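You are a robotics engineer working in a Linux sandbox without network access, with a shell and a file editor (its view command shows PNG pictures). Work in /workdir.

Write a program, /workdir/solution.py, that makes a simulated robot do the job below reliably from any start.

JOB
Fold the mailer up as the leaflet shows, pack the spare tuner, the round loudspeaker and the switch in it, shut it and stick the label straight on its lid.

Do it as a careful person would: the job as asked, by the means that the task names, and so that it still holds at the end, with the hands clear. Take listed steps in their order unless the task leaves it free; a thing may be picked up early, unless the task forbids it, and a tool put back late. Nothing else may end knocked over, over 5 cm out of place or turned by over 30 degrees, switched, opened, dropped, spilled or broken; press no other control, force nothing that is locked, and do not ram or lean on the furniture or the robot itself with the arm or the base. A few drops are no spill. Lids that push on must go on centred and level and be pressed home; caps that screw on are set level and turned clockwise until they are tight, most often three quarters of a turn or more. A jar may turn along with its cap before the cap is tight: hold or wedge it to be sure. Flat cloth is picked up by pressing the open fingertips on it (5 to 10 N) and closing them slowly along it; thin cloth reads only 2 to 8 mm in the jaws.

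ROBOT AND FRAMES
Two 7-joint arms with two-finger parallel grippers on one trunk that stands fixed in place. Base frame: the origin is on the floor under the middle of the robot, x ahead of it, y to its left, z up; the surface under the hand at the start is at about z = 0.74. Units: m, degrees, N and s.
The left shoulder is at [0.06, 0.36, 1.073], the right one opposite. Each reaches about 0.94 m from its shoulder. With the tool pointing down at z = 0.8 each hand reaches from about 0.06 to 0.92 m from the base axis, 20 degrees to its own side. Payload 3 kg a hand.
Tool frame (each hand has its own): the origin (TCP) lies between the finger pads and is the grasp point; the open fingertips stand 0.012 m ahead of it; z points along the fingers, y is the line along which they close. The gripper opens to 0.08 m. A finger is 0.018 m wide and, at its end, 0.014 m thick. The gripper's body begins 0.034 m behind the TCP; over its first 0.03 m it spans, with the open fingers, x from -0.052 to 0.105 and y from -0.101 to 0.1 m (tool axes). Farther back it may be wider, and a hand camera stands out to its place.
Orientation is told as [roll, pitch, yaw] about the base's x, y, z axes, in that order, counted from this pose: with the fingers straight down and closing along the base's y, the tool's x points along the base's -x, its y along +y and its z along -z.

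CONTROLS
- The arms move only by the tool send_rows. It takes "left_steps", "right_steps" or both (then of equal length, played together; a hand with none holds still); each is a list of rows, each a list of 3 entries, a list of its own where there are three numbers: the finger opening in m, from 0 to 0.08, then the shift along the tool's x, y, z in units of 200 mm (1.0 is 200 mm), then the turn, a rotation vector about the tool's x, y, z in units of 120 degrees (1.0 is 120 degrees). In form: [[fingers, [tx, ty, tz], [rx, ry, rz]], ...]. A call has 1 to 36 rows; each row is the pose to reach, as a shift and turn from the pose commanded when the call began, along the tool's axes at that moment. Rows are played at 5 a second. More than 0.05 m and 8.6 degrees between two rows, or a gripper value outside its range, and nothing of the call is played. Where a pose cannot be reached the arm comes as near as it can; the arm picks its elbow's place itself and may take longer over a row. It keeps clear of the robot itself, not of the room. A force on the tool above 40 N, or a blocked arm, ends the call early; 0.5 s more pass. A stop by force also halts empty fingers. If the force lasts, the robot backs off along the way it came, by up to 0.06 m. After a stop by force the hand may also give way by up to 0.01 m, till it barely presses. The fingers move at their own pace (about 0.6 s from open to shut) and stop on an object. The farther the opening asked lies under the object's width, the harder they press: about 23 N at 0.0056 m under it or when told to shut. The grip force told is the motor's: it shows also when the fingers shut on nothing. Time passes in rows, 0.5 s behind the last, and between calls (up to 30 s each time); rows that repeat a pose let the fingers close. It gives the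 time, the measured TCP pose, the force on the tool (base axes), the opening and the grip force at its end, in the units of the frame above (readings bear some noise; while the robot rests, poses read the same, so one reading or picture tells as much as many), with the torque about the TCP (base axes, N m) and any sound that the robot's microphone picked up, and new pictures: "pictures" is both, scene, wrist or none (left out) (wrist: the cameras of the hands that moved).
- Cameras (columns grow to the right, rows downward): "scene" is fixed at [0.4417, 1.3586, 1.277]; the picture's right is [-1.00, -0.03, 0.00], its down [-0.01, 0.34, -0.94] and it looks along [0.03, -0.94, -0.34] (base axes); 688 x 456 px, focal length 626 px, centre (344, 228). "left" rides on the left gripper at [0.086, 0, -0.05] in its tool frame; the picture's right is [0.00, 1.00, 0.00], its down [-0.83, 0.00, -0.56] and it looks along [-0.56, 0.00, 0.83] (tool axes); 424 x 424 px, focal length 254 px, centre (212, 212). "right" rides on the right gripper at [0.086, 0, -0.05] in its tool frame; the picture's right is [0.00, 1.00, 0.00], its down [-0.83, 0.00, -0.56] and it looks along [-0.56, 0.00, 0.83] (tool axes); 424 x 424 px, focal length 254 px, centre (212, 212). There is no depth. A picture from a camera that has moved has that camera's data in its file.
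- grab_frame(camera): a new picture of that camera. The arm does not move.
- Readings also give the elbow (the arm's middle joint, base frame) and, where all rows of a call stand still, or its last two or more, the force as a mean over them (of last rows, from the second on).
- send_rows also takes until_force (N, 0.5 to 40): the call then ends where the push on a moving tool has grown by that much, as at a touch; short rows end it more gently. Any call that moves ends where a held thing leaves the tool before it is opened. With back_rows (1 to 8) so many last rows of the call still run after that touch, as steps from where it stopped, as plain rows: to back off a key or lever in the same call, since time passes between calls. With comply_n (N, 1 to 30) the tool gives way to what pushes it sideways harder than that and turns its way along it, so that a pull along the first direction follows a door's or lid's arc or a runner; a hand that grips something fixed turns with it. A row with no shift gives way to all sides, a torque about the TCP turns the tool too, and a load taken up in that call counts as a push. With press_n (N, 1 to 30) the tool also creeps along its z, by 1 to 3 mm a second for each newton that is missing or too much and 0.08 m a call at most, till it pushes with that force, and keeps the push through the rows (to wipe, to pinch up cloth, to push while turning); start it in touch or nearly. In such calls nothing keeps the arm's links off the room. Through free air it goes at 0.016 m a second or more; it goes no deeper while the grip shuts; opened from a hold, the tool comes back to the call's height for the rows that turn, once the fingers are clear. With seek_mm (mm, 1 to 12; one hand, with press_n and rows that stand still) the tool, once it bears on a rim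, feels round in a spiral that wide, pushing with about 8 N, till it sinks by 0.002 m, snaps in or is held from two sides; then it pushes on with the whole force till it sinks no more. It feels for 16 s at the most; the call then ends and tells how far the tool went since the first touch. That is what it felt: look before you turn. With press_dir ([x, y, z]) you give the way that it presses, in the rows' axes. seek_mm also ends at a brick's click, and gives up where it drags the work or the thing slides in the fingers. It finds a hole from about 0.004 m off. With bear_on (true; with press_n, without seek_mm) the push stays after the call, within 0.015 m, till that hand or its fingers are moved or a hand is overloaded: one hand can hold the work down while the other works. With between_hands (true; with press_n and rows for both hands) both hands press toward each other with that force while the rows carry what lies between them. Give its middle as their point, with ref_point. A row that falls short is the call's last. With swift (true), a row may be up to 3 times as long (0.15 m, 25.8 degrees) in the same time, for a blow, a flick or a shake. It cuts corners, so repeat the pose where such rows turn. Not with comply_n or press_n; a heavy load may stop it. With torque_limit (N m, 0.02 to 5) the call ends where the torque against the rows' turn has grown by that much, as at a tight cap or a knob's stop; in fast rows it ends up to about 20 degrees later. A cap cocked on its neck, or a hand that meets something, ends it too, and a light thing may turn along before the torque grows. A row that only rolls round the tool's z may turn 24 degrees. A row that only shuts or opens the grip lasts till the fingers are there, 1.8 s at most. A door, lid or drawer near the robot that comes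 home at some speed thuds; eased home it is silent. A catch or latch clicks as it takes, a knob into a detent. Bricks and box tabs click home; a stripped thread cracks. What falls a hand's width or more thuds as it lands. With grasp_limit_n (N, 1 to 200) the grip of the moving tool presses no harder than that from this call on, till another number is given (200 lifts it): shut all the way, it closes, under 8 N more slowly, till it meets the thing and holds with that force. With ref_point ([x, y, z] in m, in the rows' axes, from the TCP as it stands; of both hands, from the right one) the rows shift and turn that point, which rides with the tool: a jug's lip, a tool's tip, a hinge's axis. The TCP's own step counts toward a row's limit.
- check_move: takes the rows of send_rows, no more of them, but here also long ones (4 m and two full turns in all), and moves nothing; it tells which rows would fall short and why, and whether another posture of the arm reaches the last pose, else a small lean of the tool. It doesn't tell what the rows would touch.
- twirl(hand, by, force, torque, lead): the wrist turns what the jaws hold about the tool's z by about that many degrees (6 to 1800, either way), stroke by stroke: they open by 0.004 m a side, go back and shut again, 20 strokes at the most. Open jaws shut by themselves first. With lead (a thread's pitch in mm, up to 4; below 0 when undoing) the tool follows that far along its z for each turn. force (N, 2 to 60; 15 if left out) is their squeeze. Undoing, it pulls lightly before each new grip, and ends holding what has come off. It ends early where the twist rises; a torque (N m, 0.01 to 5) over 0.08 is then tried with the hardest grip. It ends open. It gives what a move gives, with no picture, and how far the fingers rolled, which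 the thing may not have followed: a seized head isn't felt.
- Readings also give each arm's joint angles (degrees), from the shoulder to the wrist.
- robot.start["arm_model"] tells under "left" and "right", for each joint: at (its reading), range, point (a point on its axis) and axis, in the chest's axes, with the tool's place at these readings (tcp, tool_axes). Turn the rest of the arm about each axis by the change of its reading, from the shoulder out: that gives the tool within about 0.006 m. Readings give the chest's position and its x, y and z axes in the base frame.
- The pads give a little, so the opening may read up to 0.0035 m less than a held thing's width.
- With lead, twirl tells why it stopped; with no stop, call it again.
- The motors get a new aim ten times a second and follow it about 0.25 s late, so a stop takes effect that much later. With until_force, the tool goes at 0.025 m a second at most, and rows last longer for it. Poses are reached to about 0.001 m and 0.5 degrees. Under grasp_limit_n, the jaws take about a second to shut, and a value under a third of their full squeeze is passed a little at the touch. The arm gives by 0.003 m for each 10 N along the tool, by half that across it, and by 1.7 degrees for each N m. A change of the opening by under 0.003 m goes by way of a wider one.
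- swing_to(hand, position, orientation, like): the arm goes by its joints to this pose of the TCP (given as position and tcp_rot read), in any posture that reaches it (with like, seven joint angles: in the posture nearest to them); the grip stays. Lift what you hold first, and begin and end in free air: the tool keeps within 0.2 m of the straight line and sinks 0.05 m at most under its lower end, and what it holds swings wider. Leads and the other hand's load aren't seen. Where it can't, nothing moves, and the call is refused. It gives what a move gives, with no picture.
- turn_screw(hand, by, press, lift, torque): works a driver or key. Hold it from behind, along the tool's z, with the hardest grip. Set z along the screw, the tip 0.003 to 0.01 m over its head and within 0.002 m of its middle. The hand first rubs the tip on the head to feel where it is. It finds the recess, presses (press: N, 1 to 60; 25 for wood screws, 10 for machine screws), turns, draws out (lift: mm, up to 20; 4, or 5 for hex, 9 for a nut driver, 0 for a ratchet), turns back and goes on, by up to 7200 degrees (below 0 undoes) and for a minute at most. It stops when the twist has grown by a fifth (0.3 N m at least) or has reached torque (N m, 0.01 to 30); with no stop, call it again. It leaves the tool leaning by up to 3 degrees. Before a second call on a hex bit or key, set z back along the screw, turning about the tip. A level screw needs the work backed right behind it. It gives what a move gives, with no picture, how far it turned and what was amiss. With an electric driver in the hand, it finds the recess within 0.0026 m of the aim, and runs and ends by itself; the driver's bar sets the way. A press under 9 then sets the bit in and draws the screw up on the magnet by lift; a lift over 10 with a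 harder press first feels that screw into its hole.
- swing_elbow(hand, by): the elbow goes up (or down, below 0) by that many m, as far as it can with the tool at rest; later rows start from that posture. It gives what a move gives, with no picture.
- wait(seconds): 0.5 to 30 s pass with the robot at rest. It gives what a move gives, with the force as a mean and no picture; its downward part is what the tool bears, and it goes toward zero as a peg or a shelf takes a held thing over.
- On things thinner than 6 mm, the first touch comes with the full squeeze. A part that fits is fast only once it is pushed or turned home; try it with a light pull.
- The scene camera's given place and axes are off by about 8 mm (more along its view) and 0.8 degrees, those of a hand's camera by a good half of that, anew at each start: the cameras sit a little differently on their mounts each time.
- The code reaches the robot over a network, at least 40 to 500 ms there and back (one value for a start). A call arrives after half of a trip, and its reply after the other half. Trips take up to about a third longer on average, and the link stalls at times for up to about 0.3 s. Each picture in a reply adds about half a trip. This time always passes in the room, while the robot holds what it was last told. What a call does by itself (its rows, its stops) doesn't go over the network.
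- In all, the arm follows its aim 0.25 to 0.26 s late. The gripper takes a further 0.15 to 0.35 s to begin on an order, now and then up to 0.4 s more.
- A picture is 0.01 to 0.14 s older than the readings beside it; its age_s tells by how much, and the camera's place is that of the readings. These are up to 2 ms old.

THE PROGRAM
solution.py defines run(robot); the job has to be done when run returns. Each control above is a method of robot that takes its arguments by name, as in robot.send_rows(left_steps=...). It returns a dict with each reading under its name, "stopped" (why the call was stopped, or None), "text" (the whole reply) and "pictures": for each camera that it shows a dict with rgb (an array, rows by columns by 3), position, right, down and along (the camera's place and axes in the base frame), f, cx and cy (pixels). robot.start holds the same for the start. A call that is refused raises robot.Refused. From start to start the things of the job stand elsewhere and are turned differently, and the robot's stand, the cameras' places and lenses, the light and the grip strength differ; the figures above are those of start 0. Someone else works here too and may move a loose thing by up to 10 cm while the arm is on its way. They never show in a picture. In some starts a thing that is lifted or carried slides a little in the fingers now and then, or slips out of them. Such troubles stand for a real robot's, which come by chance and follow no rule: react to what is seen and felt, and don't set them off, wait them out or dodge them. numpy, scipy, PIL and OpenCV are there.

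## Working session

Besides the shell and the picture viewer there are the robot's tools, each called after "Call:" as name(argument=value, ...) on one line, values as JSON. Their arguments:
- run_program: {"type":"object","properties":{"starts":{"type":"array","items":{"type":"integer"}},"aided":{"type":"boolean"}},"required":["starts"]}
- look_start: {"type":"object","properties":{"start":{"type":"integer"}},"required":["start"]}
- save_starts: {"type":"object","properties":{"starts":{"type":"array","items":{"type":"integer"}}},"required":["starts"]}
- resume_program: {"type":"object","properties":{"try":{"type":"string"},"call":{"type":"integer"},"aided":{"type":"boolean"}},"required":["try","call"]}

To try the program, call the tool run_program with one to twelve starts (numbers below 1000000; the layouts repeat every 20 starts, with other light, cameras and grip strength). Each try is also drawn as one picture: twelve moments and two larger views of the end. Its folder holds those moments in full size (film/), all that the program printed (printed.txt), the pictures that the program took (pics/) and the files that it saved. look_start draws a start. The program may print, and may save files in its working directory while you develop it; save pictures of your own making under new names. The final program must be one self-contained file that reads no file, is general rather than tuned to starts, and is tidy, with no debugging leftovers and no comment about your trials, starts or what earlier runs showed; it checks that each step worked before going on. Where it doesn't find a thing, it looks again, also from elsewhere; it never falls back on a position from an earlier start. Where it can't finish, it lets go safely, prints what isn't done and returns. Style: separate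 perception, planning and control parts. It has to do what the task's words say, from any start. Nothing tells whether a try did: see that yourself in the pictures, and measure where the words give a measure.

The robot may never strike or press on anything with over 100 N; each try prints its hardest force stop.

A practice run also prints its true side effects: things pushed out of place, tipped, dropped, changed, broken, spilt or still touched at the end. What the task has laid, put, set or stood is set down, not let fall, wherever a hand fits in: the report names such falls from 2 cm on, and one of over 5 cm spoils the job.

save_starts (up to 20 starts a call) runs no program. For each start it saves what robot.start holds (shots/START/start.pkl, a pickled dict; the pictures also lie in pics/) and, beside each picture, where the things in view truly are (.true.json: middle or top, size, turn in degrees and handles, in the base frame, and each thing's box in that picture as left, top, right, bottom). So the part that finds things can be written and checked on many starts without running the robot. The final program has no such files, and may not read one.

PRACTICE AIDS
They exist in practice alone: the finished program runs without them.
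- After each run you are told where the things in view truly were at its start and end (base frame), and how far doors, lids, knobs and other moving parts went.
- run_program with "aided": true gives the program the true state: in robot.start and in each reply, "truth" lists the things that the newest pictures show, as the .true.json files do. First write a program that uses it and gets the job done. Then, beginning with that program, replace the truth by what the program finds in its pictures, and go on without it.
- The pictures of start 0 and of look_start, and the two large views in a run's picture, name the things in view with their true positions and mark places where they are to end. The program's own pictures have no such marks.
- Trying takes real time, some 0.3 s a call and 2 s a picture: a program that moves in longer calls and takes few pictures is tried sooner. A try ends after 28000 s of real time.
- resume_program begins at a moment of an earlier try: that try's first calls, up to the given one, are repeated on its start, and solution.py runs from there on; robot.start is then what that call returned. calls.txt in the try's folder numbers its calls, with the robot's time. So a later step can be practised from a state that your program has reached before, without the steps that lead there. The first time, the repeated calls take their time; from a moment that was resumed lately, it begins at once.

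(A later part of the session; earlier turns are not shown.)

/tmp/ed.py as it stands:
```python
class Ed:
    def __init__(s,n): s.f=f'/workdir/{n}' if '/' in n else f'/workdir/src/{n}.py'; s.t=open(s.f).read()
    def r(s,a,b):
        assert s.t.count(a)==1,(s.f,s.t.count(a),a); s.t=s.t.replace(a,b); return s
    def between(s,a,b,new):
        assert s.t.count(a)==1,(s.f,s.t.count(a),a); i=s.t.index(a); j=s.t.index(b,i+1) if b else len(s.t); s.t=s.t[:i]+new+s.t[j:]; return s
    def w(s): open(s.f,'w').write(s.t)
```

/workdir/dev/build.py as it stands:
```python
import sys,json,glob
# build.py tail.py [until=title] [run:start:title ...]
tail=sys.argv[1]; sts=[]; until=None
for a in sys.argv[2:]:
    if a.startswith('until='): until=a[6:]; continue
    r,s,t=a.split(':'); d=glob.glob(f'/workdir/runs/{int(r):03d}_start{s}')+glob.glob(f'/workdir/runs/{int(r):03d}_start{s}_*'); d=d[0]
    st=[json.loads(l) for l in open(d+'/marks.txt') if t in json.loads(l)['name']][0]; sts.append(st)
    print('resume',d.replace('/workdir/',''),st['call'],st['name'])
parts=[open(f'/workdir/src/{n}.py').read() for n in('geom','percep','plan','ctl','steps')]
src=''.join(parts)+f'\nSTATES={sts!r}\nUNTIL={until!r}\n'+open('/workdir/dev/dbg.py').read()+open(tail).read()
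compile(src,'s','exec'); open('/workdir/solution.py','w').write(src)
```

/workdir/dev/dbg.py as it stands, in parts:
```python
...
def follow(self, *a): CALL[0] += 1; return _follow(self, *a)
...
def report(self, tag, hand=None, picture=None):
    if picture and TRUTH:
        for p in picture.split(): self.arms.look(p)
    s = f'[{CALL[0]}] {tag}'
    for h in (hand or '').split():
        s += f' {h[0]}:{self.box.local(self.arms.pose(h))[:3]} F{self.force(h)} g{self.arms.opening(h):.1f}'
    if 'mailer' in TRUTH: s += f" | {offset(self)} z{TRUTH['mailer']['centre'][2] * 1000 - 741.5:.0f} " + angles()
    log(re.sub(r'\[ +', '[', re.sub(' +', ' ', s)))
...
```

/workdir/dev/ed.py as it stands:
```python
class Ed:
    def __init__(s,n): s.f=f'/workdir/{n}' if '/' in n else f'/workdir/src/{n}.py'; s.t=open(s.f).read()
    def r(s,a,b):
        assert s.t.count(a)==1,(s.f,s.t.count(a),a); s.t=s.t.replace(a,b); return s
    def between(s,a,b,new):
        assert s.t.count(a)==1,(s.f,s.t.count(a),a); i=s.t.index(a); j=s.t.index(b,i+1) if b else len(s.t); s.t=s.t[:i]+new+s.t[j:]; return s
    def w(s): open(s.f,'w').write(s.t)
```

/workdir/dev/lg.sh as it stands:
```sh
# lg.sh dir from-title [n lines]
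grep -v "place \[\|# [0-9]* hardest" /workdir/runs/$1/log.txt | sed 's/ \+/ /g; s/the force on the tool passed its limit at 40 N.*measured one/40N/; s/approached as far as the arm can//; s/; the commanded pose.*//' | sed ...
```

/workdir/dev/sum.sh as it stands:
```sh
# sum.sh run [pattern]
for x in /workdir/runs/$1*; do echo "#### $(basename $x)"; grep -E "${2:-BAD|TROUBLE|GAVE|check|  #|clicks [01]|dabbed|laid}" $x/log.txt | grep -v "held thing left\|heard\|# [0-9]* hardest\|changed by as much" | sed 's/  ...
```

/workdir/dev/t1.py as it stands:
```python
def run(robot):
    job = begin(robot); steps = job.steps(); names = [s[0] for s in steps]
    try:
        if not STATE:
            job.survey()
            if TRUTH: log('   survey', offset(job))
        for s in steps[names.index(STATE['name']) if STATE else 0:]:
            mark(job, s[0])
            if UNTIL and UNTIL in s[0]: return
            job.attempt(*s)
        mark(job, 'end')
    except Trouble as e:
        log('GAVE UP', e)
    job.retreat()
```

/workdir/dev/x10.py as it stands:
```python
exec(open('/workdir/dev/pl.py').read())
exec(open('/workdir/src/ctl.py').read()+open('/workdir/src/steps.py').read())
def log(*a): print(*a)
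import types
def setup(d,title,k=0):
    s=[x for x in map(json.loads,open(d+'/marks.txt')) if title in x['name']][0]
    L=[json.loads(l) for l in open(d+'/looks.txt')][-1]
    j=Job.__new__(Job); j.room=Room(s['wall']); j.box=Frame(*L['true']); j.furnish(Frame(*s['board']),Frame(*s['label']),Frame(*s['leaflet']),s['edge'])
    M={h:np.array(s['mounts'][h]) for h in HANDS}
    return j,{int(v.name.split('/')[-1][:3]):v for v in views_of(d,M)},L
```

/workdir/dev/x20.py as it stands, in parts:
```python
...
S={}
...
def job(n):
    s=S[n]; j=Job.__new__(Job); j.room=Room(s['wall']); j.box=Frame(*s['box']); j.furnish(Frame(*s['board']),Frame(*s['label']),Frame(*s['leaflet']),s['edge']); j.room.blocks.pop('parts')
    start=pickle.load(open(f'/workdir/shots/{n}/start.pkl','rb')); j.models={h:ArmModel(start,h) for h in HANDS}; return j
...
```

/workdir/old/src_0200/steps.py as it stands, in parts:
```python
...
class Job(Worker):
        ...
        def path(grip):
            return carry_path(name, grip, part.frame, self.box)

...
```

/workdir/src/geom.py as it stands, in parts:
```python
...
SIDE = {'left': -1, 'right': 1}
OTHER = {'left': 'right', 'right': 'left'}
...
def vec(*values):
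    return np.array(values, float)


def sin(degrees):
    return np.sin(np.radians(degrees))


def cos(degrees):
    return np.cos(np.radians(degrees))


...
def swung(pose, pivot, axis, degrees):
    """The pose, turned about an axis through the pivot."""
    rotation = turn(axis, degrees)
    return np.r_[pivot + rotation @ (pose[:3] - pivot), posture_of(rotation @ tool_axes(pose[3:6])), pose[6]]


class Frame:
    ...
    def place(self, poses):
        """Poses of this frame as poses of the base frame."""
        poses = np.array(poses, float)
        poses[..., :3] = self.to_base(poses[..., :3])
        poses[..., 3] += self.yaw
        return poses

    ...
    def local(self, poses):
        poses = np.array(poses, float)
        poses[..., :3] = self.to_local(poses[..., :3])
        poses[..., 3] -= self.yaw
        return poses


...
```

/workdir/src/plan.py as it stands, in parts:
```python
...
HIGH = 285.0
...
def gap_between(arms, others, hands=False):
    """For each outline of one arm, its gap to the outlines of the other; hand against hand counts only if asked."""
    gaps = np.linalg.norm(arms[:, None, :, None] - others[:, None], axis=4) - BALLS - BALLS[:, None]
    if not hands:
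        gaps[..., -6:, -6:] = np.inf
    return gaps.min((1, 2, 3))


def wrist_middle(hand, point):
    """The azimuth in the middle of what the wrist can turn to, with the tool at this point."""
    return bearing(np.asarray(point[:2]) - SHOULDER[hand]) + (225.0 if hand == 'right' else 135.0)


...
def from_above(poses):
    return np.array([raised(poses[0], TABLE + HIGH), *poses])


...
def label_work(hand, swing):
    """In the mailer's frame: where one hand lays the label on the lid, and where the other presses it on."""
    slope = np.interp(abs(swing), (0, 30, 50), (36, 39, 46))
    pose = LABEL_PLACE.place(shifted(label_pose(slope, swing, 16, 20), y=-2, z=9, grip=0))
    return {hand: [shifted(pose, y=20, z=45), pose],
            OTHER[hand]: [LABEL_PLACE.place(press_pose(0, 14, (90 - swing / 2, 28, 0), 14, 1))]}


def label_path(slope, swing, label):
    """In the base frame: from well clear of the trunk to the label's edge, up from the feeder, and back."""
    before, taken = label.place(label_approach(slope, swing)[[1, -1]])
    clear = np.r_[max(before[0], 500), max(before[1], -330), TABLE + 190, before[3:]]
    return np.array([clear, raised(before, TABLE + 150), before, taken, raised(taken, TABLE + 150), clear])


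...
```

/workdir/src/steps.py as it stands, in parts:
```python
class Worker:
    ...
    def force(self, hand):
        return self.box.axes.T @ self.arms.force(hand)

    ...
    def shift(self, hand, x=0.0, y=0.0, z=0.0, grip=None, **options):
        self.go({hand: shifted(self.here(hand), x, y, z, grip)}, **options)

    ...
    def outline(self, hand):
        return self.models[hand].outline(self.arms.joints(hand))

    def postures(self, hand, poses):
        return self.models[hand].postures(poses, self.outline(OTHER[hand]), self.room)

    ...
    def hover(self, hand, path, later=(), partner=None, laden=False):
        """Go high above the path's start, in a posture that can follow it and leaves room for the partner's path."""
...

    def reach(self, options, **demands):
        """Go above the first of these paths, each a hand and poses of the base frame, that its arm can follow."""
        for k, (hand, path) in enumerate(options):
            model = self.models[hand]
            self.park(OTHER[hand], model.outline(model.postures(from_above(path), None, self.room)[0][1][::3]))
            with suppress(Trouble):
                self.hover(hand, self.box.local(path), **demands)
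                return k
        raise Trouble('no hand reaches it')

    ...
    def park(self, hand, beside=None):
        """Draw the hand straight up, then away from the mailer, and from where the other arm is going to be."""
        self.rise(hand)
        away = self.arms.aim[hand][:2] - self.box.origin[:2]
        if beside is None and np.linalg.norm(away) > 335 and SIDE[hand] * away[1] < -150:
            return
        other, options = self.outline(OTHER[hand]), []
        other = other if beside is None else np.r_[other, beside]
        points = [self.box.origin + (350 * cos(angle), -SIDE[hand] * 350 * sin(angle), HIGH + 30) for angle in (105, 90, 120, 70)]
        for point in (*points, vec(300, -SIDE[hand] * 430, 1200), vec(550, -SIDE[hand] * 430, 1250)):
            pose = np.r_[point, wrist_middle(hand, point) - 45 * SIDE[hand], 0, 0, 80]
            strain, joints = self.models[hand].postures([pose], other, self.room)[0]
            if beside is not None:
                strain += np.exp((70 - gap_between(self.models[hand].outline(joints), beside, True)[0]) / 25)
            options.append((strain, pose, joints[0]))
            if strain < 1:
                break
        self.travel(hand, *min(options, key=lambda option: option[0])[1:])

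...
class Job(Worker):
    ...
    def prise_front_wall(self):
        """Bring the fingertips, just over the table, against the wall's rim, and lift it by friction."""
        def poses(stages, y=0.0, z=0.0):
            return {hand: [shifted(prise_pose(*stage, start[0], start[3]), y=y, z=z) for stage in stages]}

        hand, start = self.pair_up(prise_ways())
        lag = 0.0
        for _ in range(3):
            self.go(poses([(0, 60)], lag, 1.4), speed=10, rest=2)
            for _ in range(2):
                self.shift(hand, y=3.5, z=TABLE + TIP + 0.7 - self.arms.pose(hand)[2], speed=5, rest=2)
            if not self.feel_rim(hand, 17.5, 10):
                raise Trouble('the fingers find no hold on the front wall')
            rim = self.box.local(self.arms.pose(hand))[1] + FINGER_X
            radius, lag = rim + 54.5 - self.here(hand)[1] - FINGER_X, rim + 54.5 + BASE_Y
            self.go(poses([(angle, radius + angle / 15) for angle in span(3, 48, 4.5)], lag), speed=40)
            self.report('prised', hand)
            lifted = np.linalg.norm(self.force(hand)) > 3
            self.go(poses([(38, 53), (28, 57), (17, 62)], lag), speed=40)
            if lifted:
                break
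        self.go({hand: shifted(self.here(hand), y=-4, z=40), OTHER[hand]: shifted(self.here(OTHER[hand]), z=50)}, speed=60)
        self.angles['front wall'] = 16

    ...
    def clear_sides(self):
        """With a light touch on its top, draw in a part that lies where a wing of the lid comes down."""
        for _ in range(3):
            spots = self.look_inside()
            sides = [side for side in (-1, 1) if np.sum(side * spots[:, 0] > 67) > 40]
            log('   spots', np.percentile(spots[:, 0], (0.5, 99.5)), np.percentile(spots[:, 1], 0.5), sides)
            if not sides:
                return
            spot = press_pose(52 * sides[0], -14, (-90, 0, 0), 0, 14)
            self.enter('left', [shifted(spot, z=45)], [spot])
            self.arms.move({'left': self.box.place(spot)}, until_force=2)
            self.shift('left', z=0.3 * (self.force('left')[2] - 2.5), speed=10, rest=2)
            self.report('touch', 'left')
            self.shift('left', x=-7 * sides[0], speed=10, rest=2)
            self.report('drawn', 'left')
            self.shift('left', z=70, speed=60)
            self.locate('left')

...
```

```bash
cd /workdir && cat > dev/x22.py <<'E'
exec(open('/workdir/dev/x20.py').read().split("def one")[0])
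s=[x for x in map(json.loads,open('/workdir/runs/087_start22/marks.txt')) if 'stick' in x['name']][0]; S[2]=s
j=job(2); print(j.box.origin,j.box.yaw,j.room.wall_y)
hand,slope,swing='left',56,50
M=j.models[hand]; R=j.models['right']; path=label_path(slope,swing,j.label); work=label_work(hand,swing)
print(path.round(), j.box.place(work[hand]).round())
for name,poses in (('path',path),('all',np.r_[path,j.box.place(work[hand])])):
    for st,tr in M.postures(from_above(poses),None,j.room): print(name,round(st,1),tr[0],tr[-1])
tr=M.postures(from_above(np.r_[path,j.box.place(work[hand])]),None,j.room)[0][1]; beside=M.outline(tr[::3])
pts=[j.box.origin + (350 * cos(a), -350 * sin(a), HIGH + 30) for a in (105, 90, 120, 70)]+[vec(300,-430,1200),vec(550,-430,1250)]+[vec(x,y,z) for x in (350,500,620,720) for y in(-430,) for z in (1150,1300,1400)]
for p in pts:
  for lean in (0,40):
    pose=np.r_[p,wrist_middle('right',p)-45,0,0,80]
    pose=swung(pose,p,(0,1,0),-lean)
    st,jn=R.postures([pose],beside,j.room)[0]
    print(p,lean,'%.1f'%st,'gap %.0f'%gap_between(R.outline(jn),beside,True)[0],jn[0])
E
python dev/x22.py
```

```text
[498. -18. 740.] -118.20779462788113 -684.0
[[ 500. -330.  930. -125.  -39.   46.   42.]
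 [ 281. -336.  890. -125.  -39.   46.   42.]
 [ 281. -336.  822. -125.  -39.   46.   42.]
 [ 295. -336.  831. -125.  -39.   46.   14.]
 [ 295. -336.  890. -125.  -39.   46.   14.]
 [ 500. -330.  930. -125.  -39.   46.   42.]] [[ 487.  -24.  861. -158.  -33.   56.    0.]
 [ 470.  -15.  816. -158.  -33.   56.    0.]]
path 4.2 [  13.   58.   55.   83.  -96.   11. -170.] [  18.   65.   47.   76. -115.    6. -152.]
path 7.9 [  50.   53.    3.   50. -151.  -24.  -78.] [  41.   58.   17.   58. -153.  -12.  -88.]
path 8.7 [  56.   52.  -14.   56. -122.  -25.  -97.] [  37.   57.   20.   67. -124.   -8. -121.]
path 27.7 [ 90.  46. -40.  84. 104.  20.  54.] [ 86.  53. -34.  80. 121.  19.  38.]
all 11.9 [   4.   76.   78.   85. -112.   28. -177.] [ -32.   78.   54.  111. -142.  -15. -188.]
all 27.7 [ 90.  46. -40.  84. 104.  20.  54.] [ 75.  37. -43. 133. 122.  72. -21.]
all 47.0 [ 38.  41.  24.  95.   1. -10. 120.] [-42.  85.  56. 128. -84.  -2. 104.]
all 75.8 [39. 41. 27. 93. 26. -9. 95.] [-39.  78.  57. 136. -38. -10.  65.]
[ 408. -356. 1055.] 0 0.8 gap -24 [  0. -35.   1. 155.   0.  61.  -0.]
[ 408. -356. 1055.] 40 2.5 gap 0 [  17.  -32.   -4.  152.  153.  -22. -147.]
[ 498. -368. 1055.] 0 0.1 gap -18 [ -2. -18.   1. 140.   0.  57.  -0.]
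[ 498. -368. 1055.] 40 1.9 gap -34 [ 41. -40. -52. 159. -77.  21.  55.]
[ 323. -321. 1055.] 0 4.2 gap 14 [ 32. -58. -22. 165. -19.  72.  18.]
[ 323. -321. 1055.] 40 22.9 gap 14 [ -12.  -52.   12.  163. -159.  -29. -205.]
[ 618. -347. 1055.] 0 0.1 gap 26 [ -2.   3.   3. 118.  -0.  60.   0.]
[ 618. -347. 1055.] 40 3.5 gap -34 [ -49.   10.   60.  115.  144.  -24. -145.]
[ 300. -430. 1200.] 0 0.1 gap 133 [ -7. -57.  -6. 145.  -5.  92.   6.]
[ 300. -430. 1200.] 40 4.8 gap 139 [-27. -87.  -0. 169.  19.  63. -14.]
[ 550. -430. 1250.] 0 0.0 gap 145 [ -7. -11.  -1. 105.  -0.  86.   0.]
[ 550. -430. 1250.] 40 0.0 gap 102 [ -8. -32.  -1. 138.   9.  34.  -7.]
[ 350. -430. 1150.] 0 0.1 gap 75 [-11. -49.  -2. 149.  -2.  80.   2.]
[ 350. -430. 1150.] 40 11.3 gap 81 [ -3. -79. -16. 175. -12.  45.   7.]
[ 350. -430. 1300.] 0 0.0 gap 177 [-11. -43.  -1. 123.  -1. 100.   1.]
[ 350. -430. 1300.] 40 0.1 gap 178 [ -5. -70.  -8. 150.  -1.  60.   3.]
[ 350. -430. 1400.] 0 0.0 gap 266 [-13. -34.  -0. 101.  -0. 113.   0.]
[ 350. -430. 1400.] 40 0.0 gap 266 [ -4. -61.  -7. 131.   0.  70.   4.]
[ 500. -430. 1150.] 0 0.0 gap 56 [ -8. -20.  -1. 129.  -0.  72.   0.]
[ 500. -430. 1150.] 40 0.2 gap 45 [ -8. -38.  -1. 157.  14.  21. -11.]
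[ 500. -430. 1300.] 0 0.0 gap 166 [ -9. -18.  -0. 104.  -0.  94.   0.]
[ 500. -430. 1300.] 40 0.0 gap 151 [-10. -41.  -0. 137.   9.  44.  -6.]
[ 500. -430. 1400.] 0 0.1 gap 258 [ -9. -10.   0.  80.   0. 110.  -0.]
[ 500. -430. 1400.] 40 0.0 gap 244 [-11. -37.  -0. 120.   9.  58.  -4.]
[ 620. -430. 1150.] 0 0.0 gap 107 [ -8.   0.   1. 106.  -0.  73.   0.]
[ 620. -430. 1150.] 40 0.0 gap 65 [ -6. -15.  -0. 138.  14.  17. -12.]
[ 620. -430. 1300.] 0 0.1 gap 203 [-8.  4.  1. 80. -0. 96.  0.]
[ 620. -430. 1300.] 40 0.0 gap 161 [ -8. -20.  -0. 121.   8.  39.  -5.]
[ 620. -430. 1400.] 0 2.3 gap 215 [ -9.  21.   2.  39.  -1. 121.   0.]
[ 620. -430. 1400.] 40 0.0 gap 250 [ -8. -17.  -0. 104.   7.  54.  -3.]
[ 720. -430. 1150.] 0 0.1 gap 153 [-7. 19.  1. 81. -0. 80.  0.]
[ 720. -430. 1150.] 40 0.0 gap 81 [ -4.   2.  -2. 120.  12.  19.  -9.]
[ 720. -430. 1300.] 0 7.1 gap 120 [-24.  44.  60.  27. -43. 118.   9.]
[ 720. -430. 1300.] 40 0.0 gap 193 [ -5.  -2.  -1. 103.   7.  40.  -4.]
[ 720. -430. 1400.] 0 17.8 gap 156 [ -6.  31.   1.  29.  -0. 120.   0.]
[ 720. -430. 1400.] 40 0.0 gap 271 [-7.  1. -0. 84.  6. 55. -3.]
```

```bash
cd /workdir && N=12 W=100 sh dev/sum.sh 087 "spots|touch|drawn"; grep -B3 -A12 "TROUBLE" runs/087_start35/log.txt | grep -v hardest | sed 's/ \+/ /g' | cut -c1-130 | head -30
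```

```text
#### 087_start22
 spots [-72. 62.] -38.0 [-1]
[497] touch l:[-53.7 -15.3 30.3] F[-0. -0. 0.1] g0.0 | d(-0.1,-1.0,-0.4) z-0 bw=88 fw=90 lbe=89 lfe=
[498] drawn l:[-46.4 -14.1 29.9] F[-1. 0.5 3.1] g0.0 | d(-0.1,-1.0,-0.4) z-0 bw=88 fw=90 lbe=89 lfe=
 spots [-67. 62.] -39.0 []
#### 087_start33
 spots [-73. 64.] -45.0 [-1]
[475] touch l:[-52.3 -13.6 30.2] F[-0.6 0.5 -0. ] g0.0 | d(-0.7,-0.1,-1.0) z-0 bw=85 fw=90 lbe=90 lf
[476] drawn l:[-45.2 -14. 30.1] F[0. 0.3 0.2] g0.0 | d(-0.7,-0.1,-1.0) z-0 bw=85 fw=90 lbe=90 lfe=90
 spots [-72. 64.] -45.0 [-1]
[494] touch l:[-52. -14. 30.1] F[-0.6 1.1 2.4] g0.2 | d(-0.8,0.1,-1.1) z-0 bw=85 fw=90 lbe=90 lfe=90
[495] drawn l:[-44.8 -14.3 30.2] F[-1.3 0.7 3.5] g0.2 | d(-0.8,0.1,-1.1) z-0 bw=85 fw=90 lbe=90 lfe=
 spots [-64. 64.] -46.0 []
#### 087_start35
 spots [-77. 63.] -41.0 [-1]
[518] touch l:[-51.7 -13.6 30.2] F[0.9 -0.1 2.4] g0.2 | d(-0.3,0.2,-0.2) z-0 bw=85 fw=90 lbe=89 lfe=
[519] drawn l:[-45. -13.7 30.2] F[-1.3 0.3 2.6] g0.2 | d(-0.3,0.2,-0.2) z-0 bw=85 fw=90 lbe=89 lfe=9
 spots [-70. 63.] -40.0 [-1]
[537] touch l:[-53.4 -13.7 30.3] F[-0.4 0.3 0.4] g0.2 | d(-0.2,0.1,-0.1) z-0 bw=85 fw=90 lbe=89 lfe=
[538] drawn l:[-46.7 -13.5 30.5] F[-0.1 0.2 -0.2] g0.2 | d(-0.2,0.1,-0.1) z-0 bw=84 fw=90 lbe=89 lfe
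 spots [-69. 63.9] -40.0 [-1]
[556] touch l:[-53.7 -14.6 30. ] F[0. -0.1 0.2] g0.0 | d(0.5,0.1,-0.3) z-0 bw=84 fw=90 lbe=89 lfe=90
[557] drawn l:[-46. -12.8 30.1] F[-0.1 -0.1 -0.2] g0.0 | d(0.5,0.1,-0.3) z-0 bw=84 fw=90 lbe=89 lfe=
#### 087_start41
 spots [-70. 66.] -44.0 [-1]
[474] touch l:[-53.1 -14.5 29.9] F[-0. -0.7 2.4] g0.0 | d(-0.9,-0.4,-0.3) z-0 bw=88 fw=90 lbe=89 lfe
[475] drawn l:[-46.6 -13.9 30.3] F[-0.1 0.1 0.5] g0.0 | d(-0.9,-0.4,-0.3) z-0 bw=88 fw=90 lbe=89 lfe
 spots [-65. 66.] -43.0 []
 fit loudspeaker 0 0.86
 seen loudspeaker [-0.3 -0.9 0. ] 153.2
 # 424 stopped in row 8 (left hand): the force on the tool changed by as much as was asked; the commanded pose now lies on the row
TROUBLE stopped in row 8 (left hand): the force on the tool changed by as much as was asked; the commanded pose now lies on the ro
 split left 3
[434] LOCATED 0.78 d(-0.4,0.4,0.0) 
 covered 2767 2798
 fit loudspeaker 0 0.85
 fit switch 0 0.79
 lever 8.85 10.66
 part grips [(0.8, 'left', 0), (1.1, 'left', 2), (1.2, 'left', 1)]
 split left 3
 fit loudspeaker 0 0.89
 seen loudspeaker [ 0.2 -0.1 0. ] 162.1
[456] held l:[-316.2 156.5 28.1] F[0. 0. 0.] g33.2 | d(-0.4,0.4,0.0) z-0 bw=85 lbe=89 lfe=90 liw=89 llw=11 low=90 lwt=90
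[459] down l:[6.1 6.8 30.4] F[1.2 0.2 -0.8] g33.2 | d(-0.4,0.2,-0.1) z-0 bw=85 fw=90 lbe=89 liw=89 low=90 rbe=90 rfe=90 riw=88 row
```

```bash
cd /workdir && python - <<'E'
exec(open('/workdir/dev/ed.py').read())
e=Ed('steps')
e.r('''        if beside is None and np.linalg.norm(away) > 335 and SIDE[hand] * away[1] < -150:
            return
''','''        if beside is None and np.linalg.norm(away) > 335 and SIDE[hand] * away[1] < -150:
            return
        if beside is not None and gap_between(self.outline(hand), beside, True)[0] > 110:
            return
''')
e.r("np.exp((70 - gap_between","np.exp((110 - gap_between")
e.r('''    def reach(self, options, **demands):
        """Go above the first of these paths, each a hand and poses of the base frame, that its arm can follow."""
        for k, (hand, path) in enumerate(options):
            model = self.models[hand]
            self.park(OTHER[hand], model.outline(model.postures(from_above(path), None, self.room)[0][1][::3]))
            with suppress(Trouble):
                self.hover(hand, self.box.local(path), **demands)
''','''    def reach(self, options, later=(), **demands):
        """Go above the first of these paths, each a hand and poses of the base frame, that its arm can follow."""
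        for k, (hand, path) in enumerate(options):
            model, whole = self.models[hand], from_above([*path, *map(self.box.place, later)])
            self.park(OTHER[hand], model.outline(model.postures(whole, None, self.room)[0][1][::3]))
            with suppress(Trouble):
                self.hover(hand, self.box.local(path), later, **demands)
''')
e.r('''            self.shift('left', z=0.3 * (self.force('left')[2] - 2.5), speed=10, rest=2)
            self.report('touch', 'left')
''','''            for _ in range(3):
                self.shift('left', z=0.3 * (self.force('left')[2] - 2.5), speed=10, rest=2)
            self.report('touch', 'left')
''')
e.w()
E
grep -n "def place" -A 8 src/geom.py; python dev/build.py dev/t1.py
```

```text
92:    def place(self, poses):
93-        """Poses of this frame as poses of the base frame."""
94-        poses = np.array(poses, float)
95-        poses[..., :3] = self.to_base(poses[..., :3])
96-        poses[..., 3] += self.yaw
97-        return poses
98-
99-    def moved(self, x=0.0, y=0.0, z=0.0, yaw=0.0):
100-        """This frame, shifted along its own axes and turned."""
```

Call:
run_program(starts=[22,34,32,37], aided=true)

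```text
start 22: the program ran to its end; ended at 1808 s after 818 calls; force stops 3, the hardest at 40 N; side effects: none; picture: runs/088_start22/film.png
truly, at the start (base frame, m): mailer middle [0.314, -0.048, 0.741], turned -85.0 degrees; spare tuner middle [0.418, 0.311, 0.753], turned -145.0 degrees; mailer inside top [0.318, -0.048, 0.743], turned -85.0 degrees; round loudspeaker middle [0.481, 0.36, 0.757], turned 125.0 degrees; switch middle [0.546, 0.406, 0.755], turned 125.0 degrees; label middle [0.317, -0.341, 0.815], turned -92.0 degrees; order board middle [0.481, 0.36, 0.743], turned 125.0 degrees; mailer leaflet middle [0.732, -0.135, 0.873], turned -92.0 degrees; mailer right lid wing middle [0.484, -0.135, 0.741], turned to 0.0 degrees (shut 90.0, open 0.0); mailer tuck flap middle [0.549, -0.027, 0.741], turned to -0.0 degrees (shut 90.0, open 0.0); mailer lid middle [0.473, -0.034, 0.741], turned to -0.0 degrees (shut 90.0, open 0.0); mailer right back ear middle [0.403, -0.154, 0.741], turned to 0.0 degrees (shut 90.0, open 0.0); mailer back wall middle [0.395, -0.041, 0.741], turned to -0.0 degrees (shut 90.0, open 0.0); mailer right outer wall middle [0.325, -0.169, 0.741], turned to -0.0 degrees (shut 90.0, open 0.0); mailer right wall top middle [0.327, -0.199, 0.741], turned to 0.0 degrees (shut 90.0, open 0.0); mailer left lid wing middle [0.465, 0.068, 0.741], turned to 0.0 degrees (shut 90.0, open 0.0)
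truly, at the end (base frame, m): label middle [0.488, -0.029, 0.796], turned -119.0 degrees; mailer lid middle [0.495, -0.016, 0.794], turned to 91.7 degrees (shut 90.0, open 0.0); mailer right wall top middle [0.451, -0.095, 0.796], turned to 91.4 degrees (shut 90.0, open 0.0); mailer left wall top middle [0.538, 0.063, 0.796], turned to 90.8 degrees (shut 90.0, open 0.0); mailer back wall middle [0.541, -0.041, 0.769], turned to 90.9 degrees (shut 90.0, open 0.0); mailer right lid wing middle [0.457, -0.086, 0.774], turned to 96.8 degrees (shut 90.0, open 0.0); mailer front wall middle [0.447, 0.01, 0.769], turned to 89.3 degrees (shut 90.0, open 0.0); mailer tuck flap middle [0.45, 0.009, 0.768], turned to 87.8 degrees (shut 90.0, open 0.0); mailer right inner wall middle [0.453, -0.091, 0.769], turned to 87.9 degrees (shut 90.0, open 0.0); mailer right outer wall middle [0.449, -0.098, 0.769], turned to 89.5 degrees (shut 90.0, open 0.0); mailer left inner wall middle [0.536, 0.06, 0.769], turned to 88.5 degrees (shut 90.0, open 0.0); mailer left outer wall middle [0.539, 0.066, 0.769], turned to 89.5 degrees (shut 90.0, open 0.0); mailer leaflet middle [0.732, -0.135, 0.873], turned -92.0 degrees; order board middle [0.481, 0.36, 0.743], turned 125.0 degrees; label feeder middle [0.365, -0.343, 0.777], turned -92.0 degrees
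truly, parts that move: mailer right lid wing turns from 90 (shut) to 0 (open) degrees: 0 at the start, 0 to 164 on the way, 96.8 at the end; mailer tuck flap turns from 90 (shut) to 0 (open) degrees: -0 at the start, -0 to 113.4 on the way, 87.8 at the end; mailer lid turns from 90 (shut) to 0 (open) degrees: -0 at the start, -1.3 to 91.7 on the way, 91.7 at the end; mailer right back ear turns from 90 (shut) to 0 (open) degrees: 0 at the start, -1.2 to 163.5 on the way, 89.5 at the end; mailer back wall turns from 90 (shut) to 0 (open) degrees: -0 at the start, -0.1 to 136.8 on the way, 90.9 at the end; mailer right outer wall turns from 90 (shut) to 0 (open) degrees: -0 at the start, -0 to 90.5 on the way, 89.5 at the end; mailer right wall top turns from 90 (shut) to 0 (open) degrees: 0 at the start, 0 to 94.1 on the way, 91.4 at the end; mailer left lid wing turns from 90 (shut) to 0 (open) degrees: 0 at the start, 0 to 162.6 on the way, 95.8 at the end

start 34: the program ran to its end; ended at 2027 s after 856 calls; force stops 0; side effects: none; picture: runs/088_start34/film.png
truly, at the start (base frame, m): mailer middle [0.49, -0.104, 0.741], turned -76.0 degrees; spare tuner middle [0.509, 0.231, 0.753], turned -127.0 degrees; mailer inside top [0.493, -0.103, 0.743], turned -76.0 degrees; round loudspeaker middle [0.553, 0.298, 0.757], turned 143.0 degrees; switch middle [0.6, 0.362, 0.755], turned 143.0 degrees; label middle [0.54, -0.46, 0.815], turned -65.0 degrees; mailer right outer wall middle [0.52, -0.221, 0.741], turned to -0.0 degrees (shut 90.0, open 0.0); mailer back wall middle [0.568, -0.084, 0.741], turned to -0.0 degrees (shut 90.0, open 0.0); mailer right back ear middle [0.595, -0.194, 0.741], turned to 0.0 degrees (shut 90.0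, open 0.0); mailer right wall top middle [0.527, -0.251, 0.741], turned to 0.0 degrees (shut 90.0, open 0.0); mailer front wall middle [0.411, -0.124, 0.741], turned to 0.0 degrees (shut 90.0, open 0.0); mailer right front ear middle [0.441, -0.234, 0.741], turned to -0.0 degrees (shut 90.0, open 0.0); mailer right inner wall middle [0.535, -0.281, 0.741], turned to 0.0 degrees (shut 90.0, open 0.0); order board middle [0.553, 0.298, 0.743], turned 143.0 degrees; mailer lid middle [0.645, -0.064, 0.741], turned to -0.0 degrees (shut 90.0, open 0.0); mailer right lid wing middle [0.671, -0.163, 0.741], turned to 0.0 degrees (shut 90.0, open 0.0)
truly, at the end (base frame, m): label middle [0.494, 0.034, 0.796], turned -100.0 degrees; mailer lid middle [0.497, 0.044, 0.794], turned to 91.8 degrees (shut 90.0, open 0.0); mailer right wall top middle [0.481, -0.044, 0.796], turned to 91.0 degrees (shut 90.0, open 0.0); mailer left wall top middle [0.511, 0.133, 0.797], turned to 90.2 degrees (shut 90.0, open 0.0); mailer back wall middle [0.548, 0.036, 0.769], turned to 90.7 degrees (shut 90.0, open 0.0); mailer right lid wing middle [0.483, -0.034, 0.774], turned to 97.6 degrees (shut 90.0, open 0.0); mailer front wall middle [0.443, 0.054, 0.769], turned to 88.9 degrees (shut 90.0, open 0.0); mailer tuck flap middle [0.446, 0.053, 0.768], turned to 87.6 degrees (shut 90.0, open 0.0); mailer right inner wall middle [0.481, -0.041, 0.769], turned to 88.3 degrees (shut 90.0, open 0.0); mailer right outer wall middle [0.48, -0.048, 0.769], turned to 89.5 degrees (shut 90.0, open 0.0); mailer left inner wall middle [0.51, 0.13, 0.769], turned to 89.1 degrees (shut 90.0, open 0.0); mailer left outer wall middle [0.512, 0.137, 0.769], turned to 89.5 degrees (shut 90.0, open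 0.0); label feeder middle [0.582, -0.44, 0.777], turned -66.0 degrees; order board middle [0.553, 0.298, 0.743], turned 143.0 degrees; mailer leaflet middle [0.887, -0.053, 0.873], turned -94.0 degrees
truly, parts that move: mailer right outer wall turns from 90 (shut) to 0 (open) degrees: -0 at the start, -0 to 90.5 on the way, 89.5 at the end; mailer back wall turns from 90 (shut) to 0 (open) degrees: -0 at the start, -0.1 to 91.4 on the way, 90.7 at the end; mailer right back ear turns from 90 (shut) to 0 (open) degrees: 0 at the start, -1.2 to 160.2 on the way, 89.5 at the end; mailer right wall top turns from 90 (shut) to 0 (open) degrees: 0 at the start, 0 to 94 on the way, 91 at the end; mailer front wall turns from 90 (shut) to 0 (open) degrees: 0 at the start, 0 to 139.3 on the way, 88.9 at the end; mailer right front ear turns from 90 (shut) to 0 (open) degrees: -0 at the start, -6.7 to 162 on the way, 89.5 at the end; mailer right inner wall turns from 90 (shut) to 0 (open) degrees: 0 at the start, 0 to 118 on the way, 88.3 at the end; mailer lid turns from 90 (shut) to 0 (open) degrees: -0 at the start, -3.4 to 91.8 on the way, 91.8 at the end

start 32: the program ran to its end; ended at 1336 s after 636 calls; force stops 2, the hardest at 40 N; side effects: none; picture: runs/088_start32/film.png
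truly, at the start (base frame, m): mailer middle [0.318, -0.031, 0.741], turned -105.0 degrees; spare tuner middle [0.319, 0.278, 0.753], turned -85.0 degrees; mailer inside top [0.321, -0.032, 0.743], turned -105.0 degrees; round loudspeaker middle [0.308, 0.358, 0.757], turned -175.0 degrees; switch middle [0.299, 0.437, 0.755], turned -175.0 degrees; label middle [0.33, -0.374, 0.815], turned -106.0 degrees; mailer lid middle [0.472, -0.073, 0.741], turned to -0.0 degrees (shut 90.0, open 0.0); mailer tuck flap middle [0.546, -0.093, 0.741], turned to -0.0 degrees (shut 90.0, open 0.0); mailer back wall middle [0.396, -0.053, 0.741], turned to -0.0 degrees (shut 90.0, open 0.0); mailer left lid wing middle [0.5, 0.025, 0.741], turned to 0.0 degrees (shut 90.0, open 0.0); mailer right lid wing middle [0.447, -0.172, 0.741], turned to 0.0 degrees (shut 90.0, open 0.0); mailer left back ear middle [0.424, 0.057, 0.741], turned to 0.0 degrees (shut 90.0, open 0.0); mailer right back ear middle [0.365, -0.161, 0.741], turned to 0.0 degrees (shut 90.0, open 0.0); mailer leaflet middle [0.735, 0.023, 0.873], turned -82.0 degrees; mailer left outer wall middle [0.349, 0.086, 0.741], turned to -0.0 degrees (shut 90.0, open 0.0); order board middle [0.308, 0.358, 0.743], turned -175.0 degrees
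truly, at the end (base frame, m): mailer middle [0.487, -0.003, 0.741], turned -86.0 degrees; spare tuner middle [0.481, 0.046, 0.75], turned -85.0 degrees; mailer inside top [0.491, -0.003, 0.743], turned -86.0 degrees; round loudspeaker middle [0.497, -0.012, 0.754], turned 145.0 degrees; switch middle [0.299, 0.437, 0.755], turned -175.0 degrees; label middle [0.33, -0.374, 0.815], turned -106.0 degrees; mailer tuck flap middle [0.546, 0.001, 0.924], turned to 1.0 degrees (shut 90.0, open 0.0); mailer left lid wing middle [0.538, 0.102, 0.849], turned to -0.4 degrees (shut 90.0, open 0.0); mailer lid middle [0.544, 0.001, 0.848], turned to 0.6 degrees (shut 90.0, open 0.0); mailer left wall top middle [0.481, 0.087, 0.796], turned to 92.9 degrees (shut 90.0, open 0.0); label feeder middle [0.378, -0.388, 0.777], turned -106.0 degrees; mailer right lid wing middle [0.55, -0.101, 0.849], turned to 0.5 degrees (shut 90.0, open 0.0); mailer left outer wall middle [0.481, 0.09, 0.769], turned to 89.5 degrees (shut 90.0, open 0.0); mailer left inner wall middle [0.481, 0.083, 0.769], turned to 86.3 degrees (shut 90.0, open 0.0); mailer back wall middle [0.541, 0.0, 0.769], turned to 87.8 degrees (shut 90.0, open 0.0); mailer front wall middle [0.433, -0.006, 0.769], turned to 90.0 degrees (shut 90.0, open 0.0)
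truly, parts that move: mailer lid turns from 90 (shut) to 0 (open) degrees: -0 at the start, -0 to 12.9 on the way, 0.6 at the end; mailer tuck flap turns from 90 (shut) to 0 (open) degrees: -0 at the start, -0 to 2.5 on the way, 1 at the end; mailer back wall turns from 90 (shut) to 0 (open) degrees: -0 at the start, -0.1 to 88.3 on the way, 87.8 at the end; mailer left lid wing turns from 90 (shut) to 0 (open) degrees: 0 at the start, -0.5 to 0.3 on the way, -0.4 at the end; mailer right lid wing turns from 90 (shut) to 0 (open) degrees: 0 at the start, 0 to 0.8 on the way, 0.5 at the end; mailer left back ear turns from 90 (shut) to 0 (open) degrees: 0 at the start, -3.5 to 160.6 on the way, 89.4 at the end; mailer right back ear turns from 90 (shut) to 0 (open) degrees: 0 at the start, -1.2 to 158.3 on the way, 89.5 at the end; mailer left outer wall turns from 90 (shut) to 0 (open) degrees: -0 at the start, -0 to 90.5 on the way, 89.5 at the end
pack the third part: left hand out of reach, approached as far as the arm can
pack the third part: left hand out of reach, approached as far as the arm can
pack the third part: left hand out of reach, approached as far as the arm can
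pack the third part: left hand out of reach, approached as far as the arm can
pack the third part: left hand out of reach, approached as far as the arm can
pack the third part: left hand out of reach, approached as far as the arm can

start 37: the program ran to its end; ended at 1887 s after 825 calls; force stops 0; side effects: none; picture: runs/088_start37/film.png
truly, at the start (base frame, m): mailer middle [0.504, -0.006, 0.741], turned 58.0 degrees; spare tuner middle [0.444, 0.332, 0.753], turned -115.0 degrees; mailer inside top [0.5, -0.004, 0.743], turned 58.0 degrees; round loudspeaker middle [0.474, 0.406, 0.757], turned 155.0 degrees; switch middle [0.508, 0.479, 0.755], turned 155.0 degrees; label middle [0.366, -0.391, 0.815], turned -97.0 degrees; mailer left outer wall middle [0.439, -0.108, 0.741], turned to -0.0 degrees (shut 90.0, open 0.0); mailer left front ear middle [0.511, -0.144, 0.741], turned to -0.0 degrees (shut 90.0, open 0.0); mailer front wall middle [0.572, -0.049, 0.741], turned to 0.0 degrees (shut 90.0, open 0.0); mailer left wall top middle [0.423, -0.135, 0.741], turned to 0.0 degrees (shut 90.0, open 0.0); mailer left back ear middle [0.376, -0.059, 0.741], turned to 0.0 degrees (shut 90.0, open 0.0); mailer back wall middle [0.435, 0.037, 0.741], turned to -0.0 degrees (shut 90.0, open 0.0); mailer left inner wall middle [0.406, -0.16, 0.741], turned to 0.0 degrees (shut 90.0, open 0.0); order board middle [0.474, 0.406, 0.743], turned 155.0 degrees; mailer left lid wing middle [0.313, -0.006, 0.741], turned to 0.0 degrees (shut 90.0, open 0.0); mailer right outer wall middle [0.568, 0.096, 0.741], turned to -0.0 degrees (shut 90.0, open 0.0)
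truly, at the end (base frame, m): label middle [0.57, -0.013, 0.796], turned -109.0 degrees; mailer lid middle [0.576, 0.0, 0.794], turned to 91.7 degrees (shut 90.0, open 0.0); mailer right wall top middle [0.546, -0.085, 0.796], turned to 91.1 degrees (shut 90.0, open 0.0); mailer left wall top middle [0.604, 0.085, 0.796], turned to 90.7 degrees (shut 90.0, open 0.0); mailer back wall middle [0.626, -0.017, 0.769], turned to 90.9 degrees (shut 90.0, open 0.0); mailer right lid wing middle [0.551, -0.075, 0.774], turned to 97.9 degrees (shut 90.0, open 0.0); mailer front wall middle [0.524, 0.017, 0.769], turned to 89.0 degrees (shut 90.0, open 0.0); mailer tuck flap middle [0.527, 0.016, 0.768], turned to 87.8 degrees (shut 90.0, open 0.0); mailer right inner wall middle [0.548, -0.082, 0.769], turned to 88.2 degrees (shut 90.0, open 0.0); mailer right outer wall middle [0.545, -0.089, 0.769], turned to 89.5 degrees (shut 90.0, open 0.0); mailer left inner wall middle [0.603, 0.082, 0.769], turned to 88.6 degrees (shut 90.0, open 0.0); mailer left outer wall middle [0.606, 0.089, 0.769], turned to 89.5 degrees (shut 90.0, open 0.0); mailer leaflet middle [0.771, -0.082, 0.873], turned -102.0 degrees; order board middle [0.474, 0.406, 0.743], turned 155.0 degrees
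truly, parts that move: mailer left outer wall turns from 90 (shut) to 0 (open) degrees: -0 at the start, -0 to 90.5 on the way, 89.5 at the end; mailer left front ear turns from 90 (shut) to 0 (open) degrees: -0 at the start, -8.1 to 160.1 on the way, 89.5 at the end; mailer front wall turns from 90 (shut) to 0 (open) degrees: 0 at the start, 0 to 140.3 on the way, 89 at the end; mailer left wall top turns from 90 (shut) to 0 (open) degrees: 0 at the start, -0.2 to 99.3 on the way, 90.7 at the end; mailer left back ear turns from 90 (shut) to 0 (open) degrees: 0 at the start, -3.7 to 160.4 on the way, 89.5 at the end; mailer back wall turns from 90 (shut) to 0 (open) degrees: -0 at the start, -0.1 to 91.4 on the way, 90.9 at the end; mailer left inner wall turns from 90 (shut) to 0 (open) degrees: 0 at the start, 0 to 108.5 on the way, 88.6 at the end; mailer left lid wing turns from 90 (shut) to 0 (open) degrees: 0 at the start, 0 to 161.9 on the way, 93.8 at the end
```

```bash
cd /workdir; N=22 W=130 sh dev/sum.sh 088 "BAD|TROUBLE|GAVE|refused|kept|drawn|rub|lies|label at|limit"
```

```text
#### 088_start22
 # 43 stopped in row 3 (right hand): 40N
 # 56 stopped in row 2 (right hand): 40N
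 # 254 stopped in row 3 (right hand): 40N
 lies tuner [-43.5 -0.2 3. ] 89
 lies loudspeaker [ 7.9 10. 3. ] -90
 lies switch [ 50.2 -24. 3. ] -91
[499] drawn l:[-45.1 -13.7 30.3] F[0.1 0.2 0. ] g0.0 | d(-0.2,-0.9,-0.3) z-0 bw=88 fw=90 lbe=89 lfe=90 liw=86 low=90 lwt=93 riw=86
[520] drawn l:[-44.4 -14. 29.9] F[-1.4 -0.2 3. ] g0.2 | d(-0.2,-1.0,-0.3) z-0 bw=88 fw=90 lbe=89 lfe=90 liw=87 low=90 lwt=93 riw=8
[668] rub l:[-2. -28.8 70.6] F[-2. -0.9 8.2] g40.4 | d(0.4,0.3,0.2) z-0 bw=91 fw=89 liw=88 llw=96 lwt=91 l=89 riw=88 rlw=97 rwt=92
 kept 8114.6 best 0.3
 kept 8114.0 best 0.3
 label at [-0.2 -0.4 0. ] -0.6
 label at [-0.2 -0.4 0. ] -0.6
 label at [-1.6 0.9 0. ] -0.4
#### 088_start32
 # 40 stopped in row 4 (right hand): 40N
 # 47 stopped in row 6 (left hand): 40N
 lies tuner [-44.9 -3.1 3. ] 90
 lies loudspeaker [9. 8.2 3. ] -129
TROUBLE left hand out of reach,  [ 52.9 -8.5 -82.1 173.7 -33. 18.2 9.2] [ 2.3 -37.3 0.8 156.1 0.3 61.1 -0.2]
TROUBLE left hand out of reach,  [ 59.6 -6.6 -86.6 173.6 -27.8 17. 6.4] [ 2.3 -37.4 0.8 156.1 0.3 61.1 -0.2]
TROUBLE left hand out of reach,  [ 58.7 -6.2 -85.7 173.8 -27.5 16.3 6.3] [ 2.3 -37.4 0.8 156.1 0.3 61.1 -0.2]
TROUBLE left hand out of reach,  [ 55.1 -7.7 -83.4 173.7 -31.6 17.8 8.6] [ 2.3 -37.3 0.7 156.1 0.4 61.2 -0.3]
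TROUBLE left hand out of reach,  [ 42.5 -15.6 -75.1 173.7 -43.4 24.6 16.7] [ 2.4 -37.3 0.7 156.1 0.4 61.2 -0.3]
TROUBLE left hand out of reach,  [ 51. -9.6 -80.9 173.6 -35.7 19.4 11.2] [ 2.3 -37.3 0.7 156.1 0.4 61.2 -0.3]
GAVE UP six attempts failed
#### 088_start34
 lies tuner [-44.9 -2.6 3. ] 89
 lies loudspeaker [8.4 9.2 3. ] -110
 lies switch [ 50.7 -22.1 3. ] -90
[484] drawn l:[-45.3 -13.5 30.1] F[-0.8 -0.2 2.9] g0.0 | d(0.1,0.1,0.0) z-0 bw=88 fw=90 lbe=89 lfe=90 liw=87 low=90 lwt=92 rfe=90 
[642] rub l:[-0.2 -29.1 66.8] F[-1.3 -3.3 9.4] g40.1 | d(1.0,-0.3,0.2) z-0 bw=91 fw=89 liw=89 llw=100 lwt=90 l=92 riw=88 rlw=98 rw
 kept 2.1 best 1.5
 kept 2.1 best 1.5
 label at [-3.1 -0.7 0. ] -0.6
 label at [-3.1 -0.7 0. ] -0.6
 label at [-2.3 0.8 0. ] -0.6
#### 088_start37
 lies tuner [-45.7 -1.7 3. ] 89
 lies loudspeaker [7.9 8.6 3. ] -70
 lies switch [ 50.2 -22.6 3. ] -90
[496] drawn l:[-44.5 -14.3 30.1] F[0.1 0. 0.2] g0.0 | d(-0.3,-0.3,-0.1) z-0 bw=87 fw=90 lbe=89 lfe=90 liw=87 low=90 lwt=93 rfe=90 
[517] drawn l:[-45.4 -13. 30.1] F[-0.6 0.9 5.3] g0.0 | d(-0.3,-0.5,-0.1) z-0 bw=87 fw=90 lbe=89 lfe=90 liw=87 low=90 lwt=93 rfe=90
[671] rub l:[-0.7 -28.7 66.7] F[-1.1 -3.5 8.4] g40.3 | d(0.3,-0.3,0.1) z-0 bw=91 fw=89 liw=88 llw=94 low=90 lwt=91 l=91 riw=88 rlw
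 kept 8.4 best 1.6
 kept 8.1 best 1.6
 label at [-0.8 -0.5 0. ] 0.1
 label at [-0.9 -0.5 0. ] 0.2
 label at [-2.3 1.2 0. ] 0.2
```

```bash
cd /workdir; W=150 sh dev/lg.sh 088_start32 'pack the second' 36; N=5 W=100 sh dev/sum.sh 088 "spots"; for d in runs/0[78]*_start12; do echo $d; grep -E "part grips|TROUBLE" $d/log.txt | cut -c1-120 | head -6; done
```

```text
== pack the second part call 412 clock 980.1
 fit loudspeaker 0 0.84
 fit switch 0 0.89
 lever 8.18 10.22
 part grips [(7.6, 'right', 2), (11.1, 'right', 0), (51.8, 'right', 3)]
 posture right [ 33. 52. 62. 75. -55. 70. 50.] strain 5.4 [0. 0.1 0. 0. 0. 1.1 3.9 0. 0.2 0. ]
 fit loudspeaker 0 0.83
 seen loudspeaker [0.7 1.8 0. ] 174.2
[429] held r:[-370. -158.2 27.7] F[0. -0.1 0.1] g33.0 | d(-0.8,-1.6,-0.5) z-0 bw=88 fw=90 lbe=89 liw=86 low=90 lwt=93
[432] down r:[9.6 5.1 28.5] F[0.2 -0.1 -1.2] g33.1 | d(-0.8,-1.4,-0.3) z-0 bw=88 fw=90 lbe=89 liw=86 low=90 lwt=93 rbe=90 riw=86
 lies loudspeaker [9. 8.2 3. ] -129
 split right 3
[443] LOCATED 0.86 d(-0.9,-1.3,-0.3) 
 covered 2880 3917
== pack the third part call 447 clock 1042.7
 fit switch 0 0.90
 lever 8.19 10.18
 part grips [(15.6, 'left', 0), (28.9, 'left', 1), (84.7, 'right', 1)]
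 posture left [ -22. -47. 4. 165. 3. 70. -195.] strain 15.6 [8.1 0.3 0. 0. 0. 0. 0.3 6.7 0.1 0.1]
 check left left hand would fall short: row 7 (row 7: joint 4 at its end (1 is at the shoulder); short by 0.005 m and 0.0 degrees; another posture of 
 glide left
 check left left hand would fall short: row 8, 10, 11, 12, 13 (row 8: joint 4 at its end (1 is at the shoulder); short by 0.006 m and 0.0 degrees; ano
 posture left [-13. -48. -4. 166. -3. 71. -9.] strain 28.8 [10. 0.9 0. 0. 0. 0. 0.6 17.1 0. 0.1]
 fit switch 0 0.70
 fit switch 3 0.77
 seen switch [-10.3 -0.2 0. ] 0.3
 # 465 left hand out of reach, : row 1 (row 1: the arm would meet the robot's body; short by 0.006 m and 0.0 degrees)
TROUBLE left hand out of reach,  [ 52.9 -8.5 -82.1 173.7 -33. 18.2 9.2] [ 2.3 -37.3 0.8 156.1 0.3 61.1 -0.2]
[474] LOCATED 0.84 d(-0.8,-1.3,-0.4) 
 covered 3917 3927
 fit switch 0 0.90
 lever 8.17 10.05
 part grips [(15.5, 'left', 0), (28.9, 'left', 1), (83.4, 'right', 0)]
 posture left [ -22. -47. 4. 165. 3. 70. -195.] strain 15.5 [8.1 0.3 0. 0. 0. 0. 0.3 6.6 0.1 0.1]
 check left left hand would fall short: row 7 (row 7: joint 4 at its end (1 is at the shoulder); short by 0.005 m and 0.0 degrees; another posture of 
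 glide left
#### 088_start22
 spots [-77. 63.] -37.0 [-1]
 spots [-74. 63.] -36.0 [-1]
 spots [-65. 62.] -35.0 []
#### 088_start32
#### 088_start34
 spots [-70. 62.] -38.0 [-1]
 spots [-64. 62.] -38.0 []
#### 088_start37
 spots [-75. 63.] -38.0 [-1]
 spots [-69. 63.] -39.0 [-1]
 spots [-62. 63.] -40.0 []
runs/071_start12
runs/074_start12
   part grips [(7.7, 'right', 2), (11.0, 'right', 0), (53.9, 'right', 3)]
   part grips [(4.4, 'right', 1), (4.4, 'right', 0), (22.7, 'left', 1)]
   part grips [(15.4, 'left', 0), (17.4, 'left', 1), (73.8, 'right', 1)]
TROUBLE the right arm finds no way [ -6.6 -35.    0.4 154.5   0.4  60.6  -0.4] [ 22.5  34.4  59.7  67.6 -80.  144.  -15.
TROUBLE the label is not to be seen [ -6.6 -35.    0.4 154.5   0.4  60.6  -0.4] [  4.5 -54.4  -1.8 150.3 -11.5  84.7 -85
TROUBLE the fingers missed the label [ -6.6 -35.1   0.4 154.5   0.4  60.6  -0.4] [-31.4  -0.3  -7.7 164.7  46.5  53.7 -3
```

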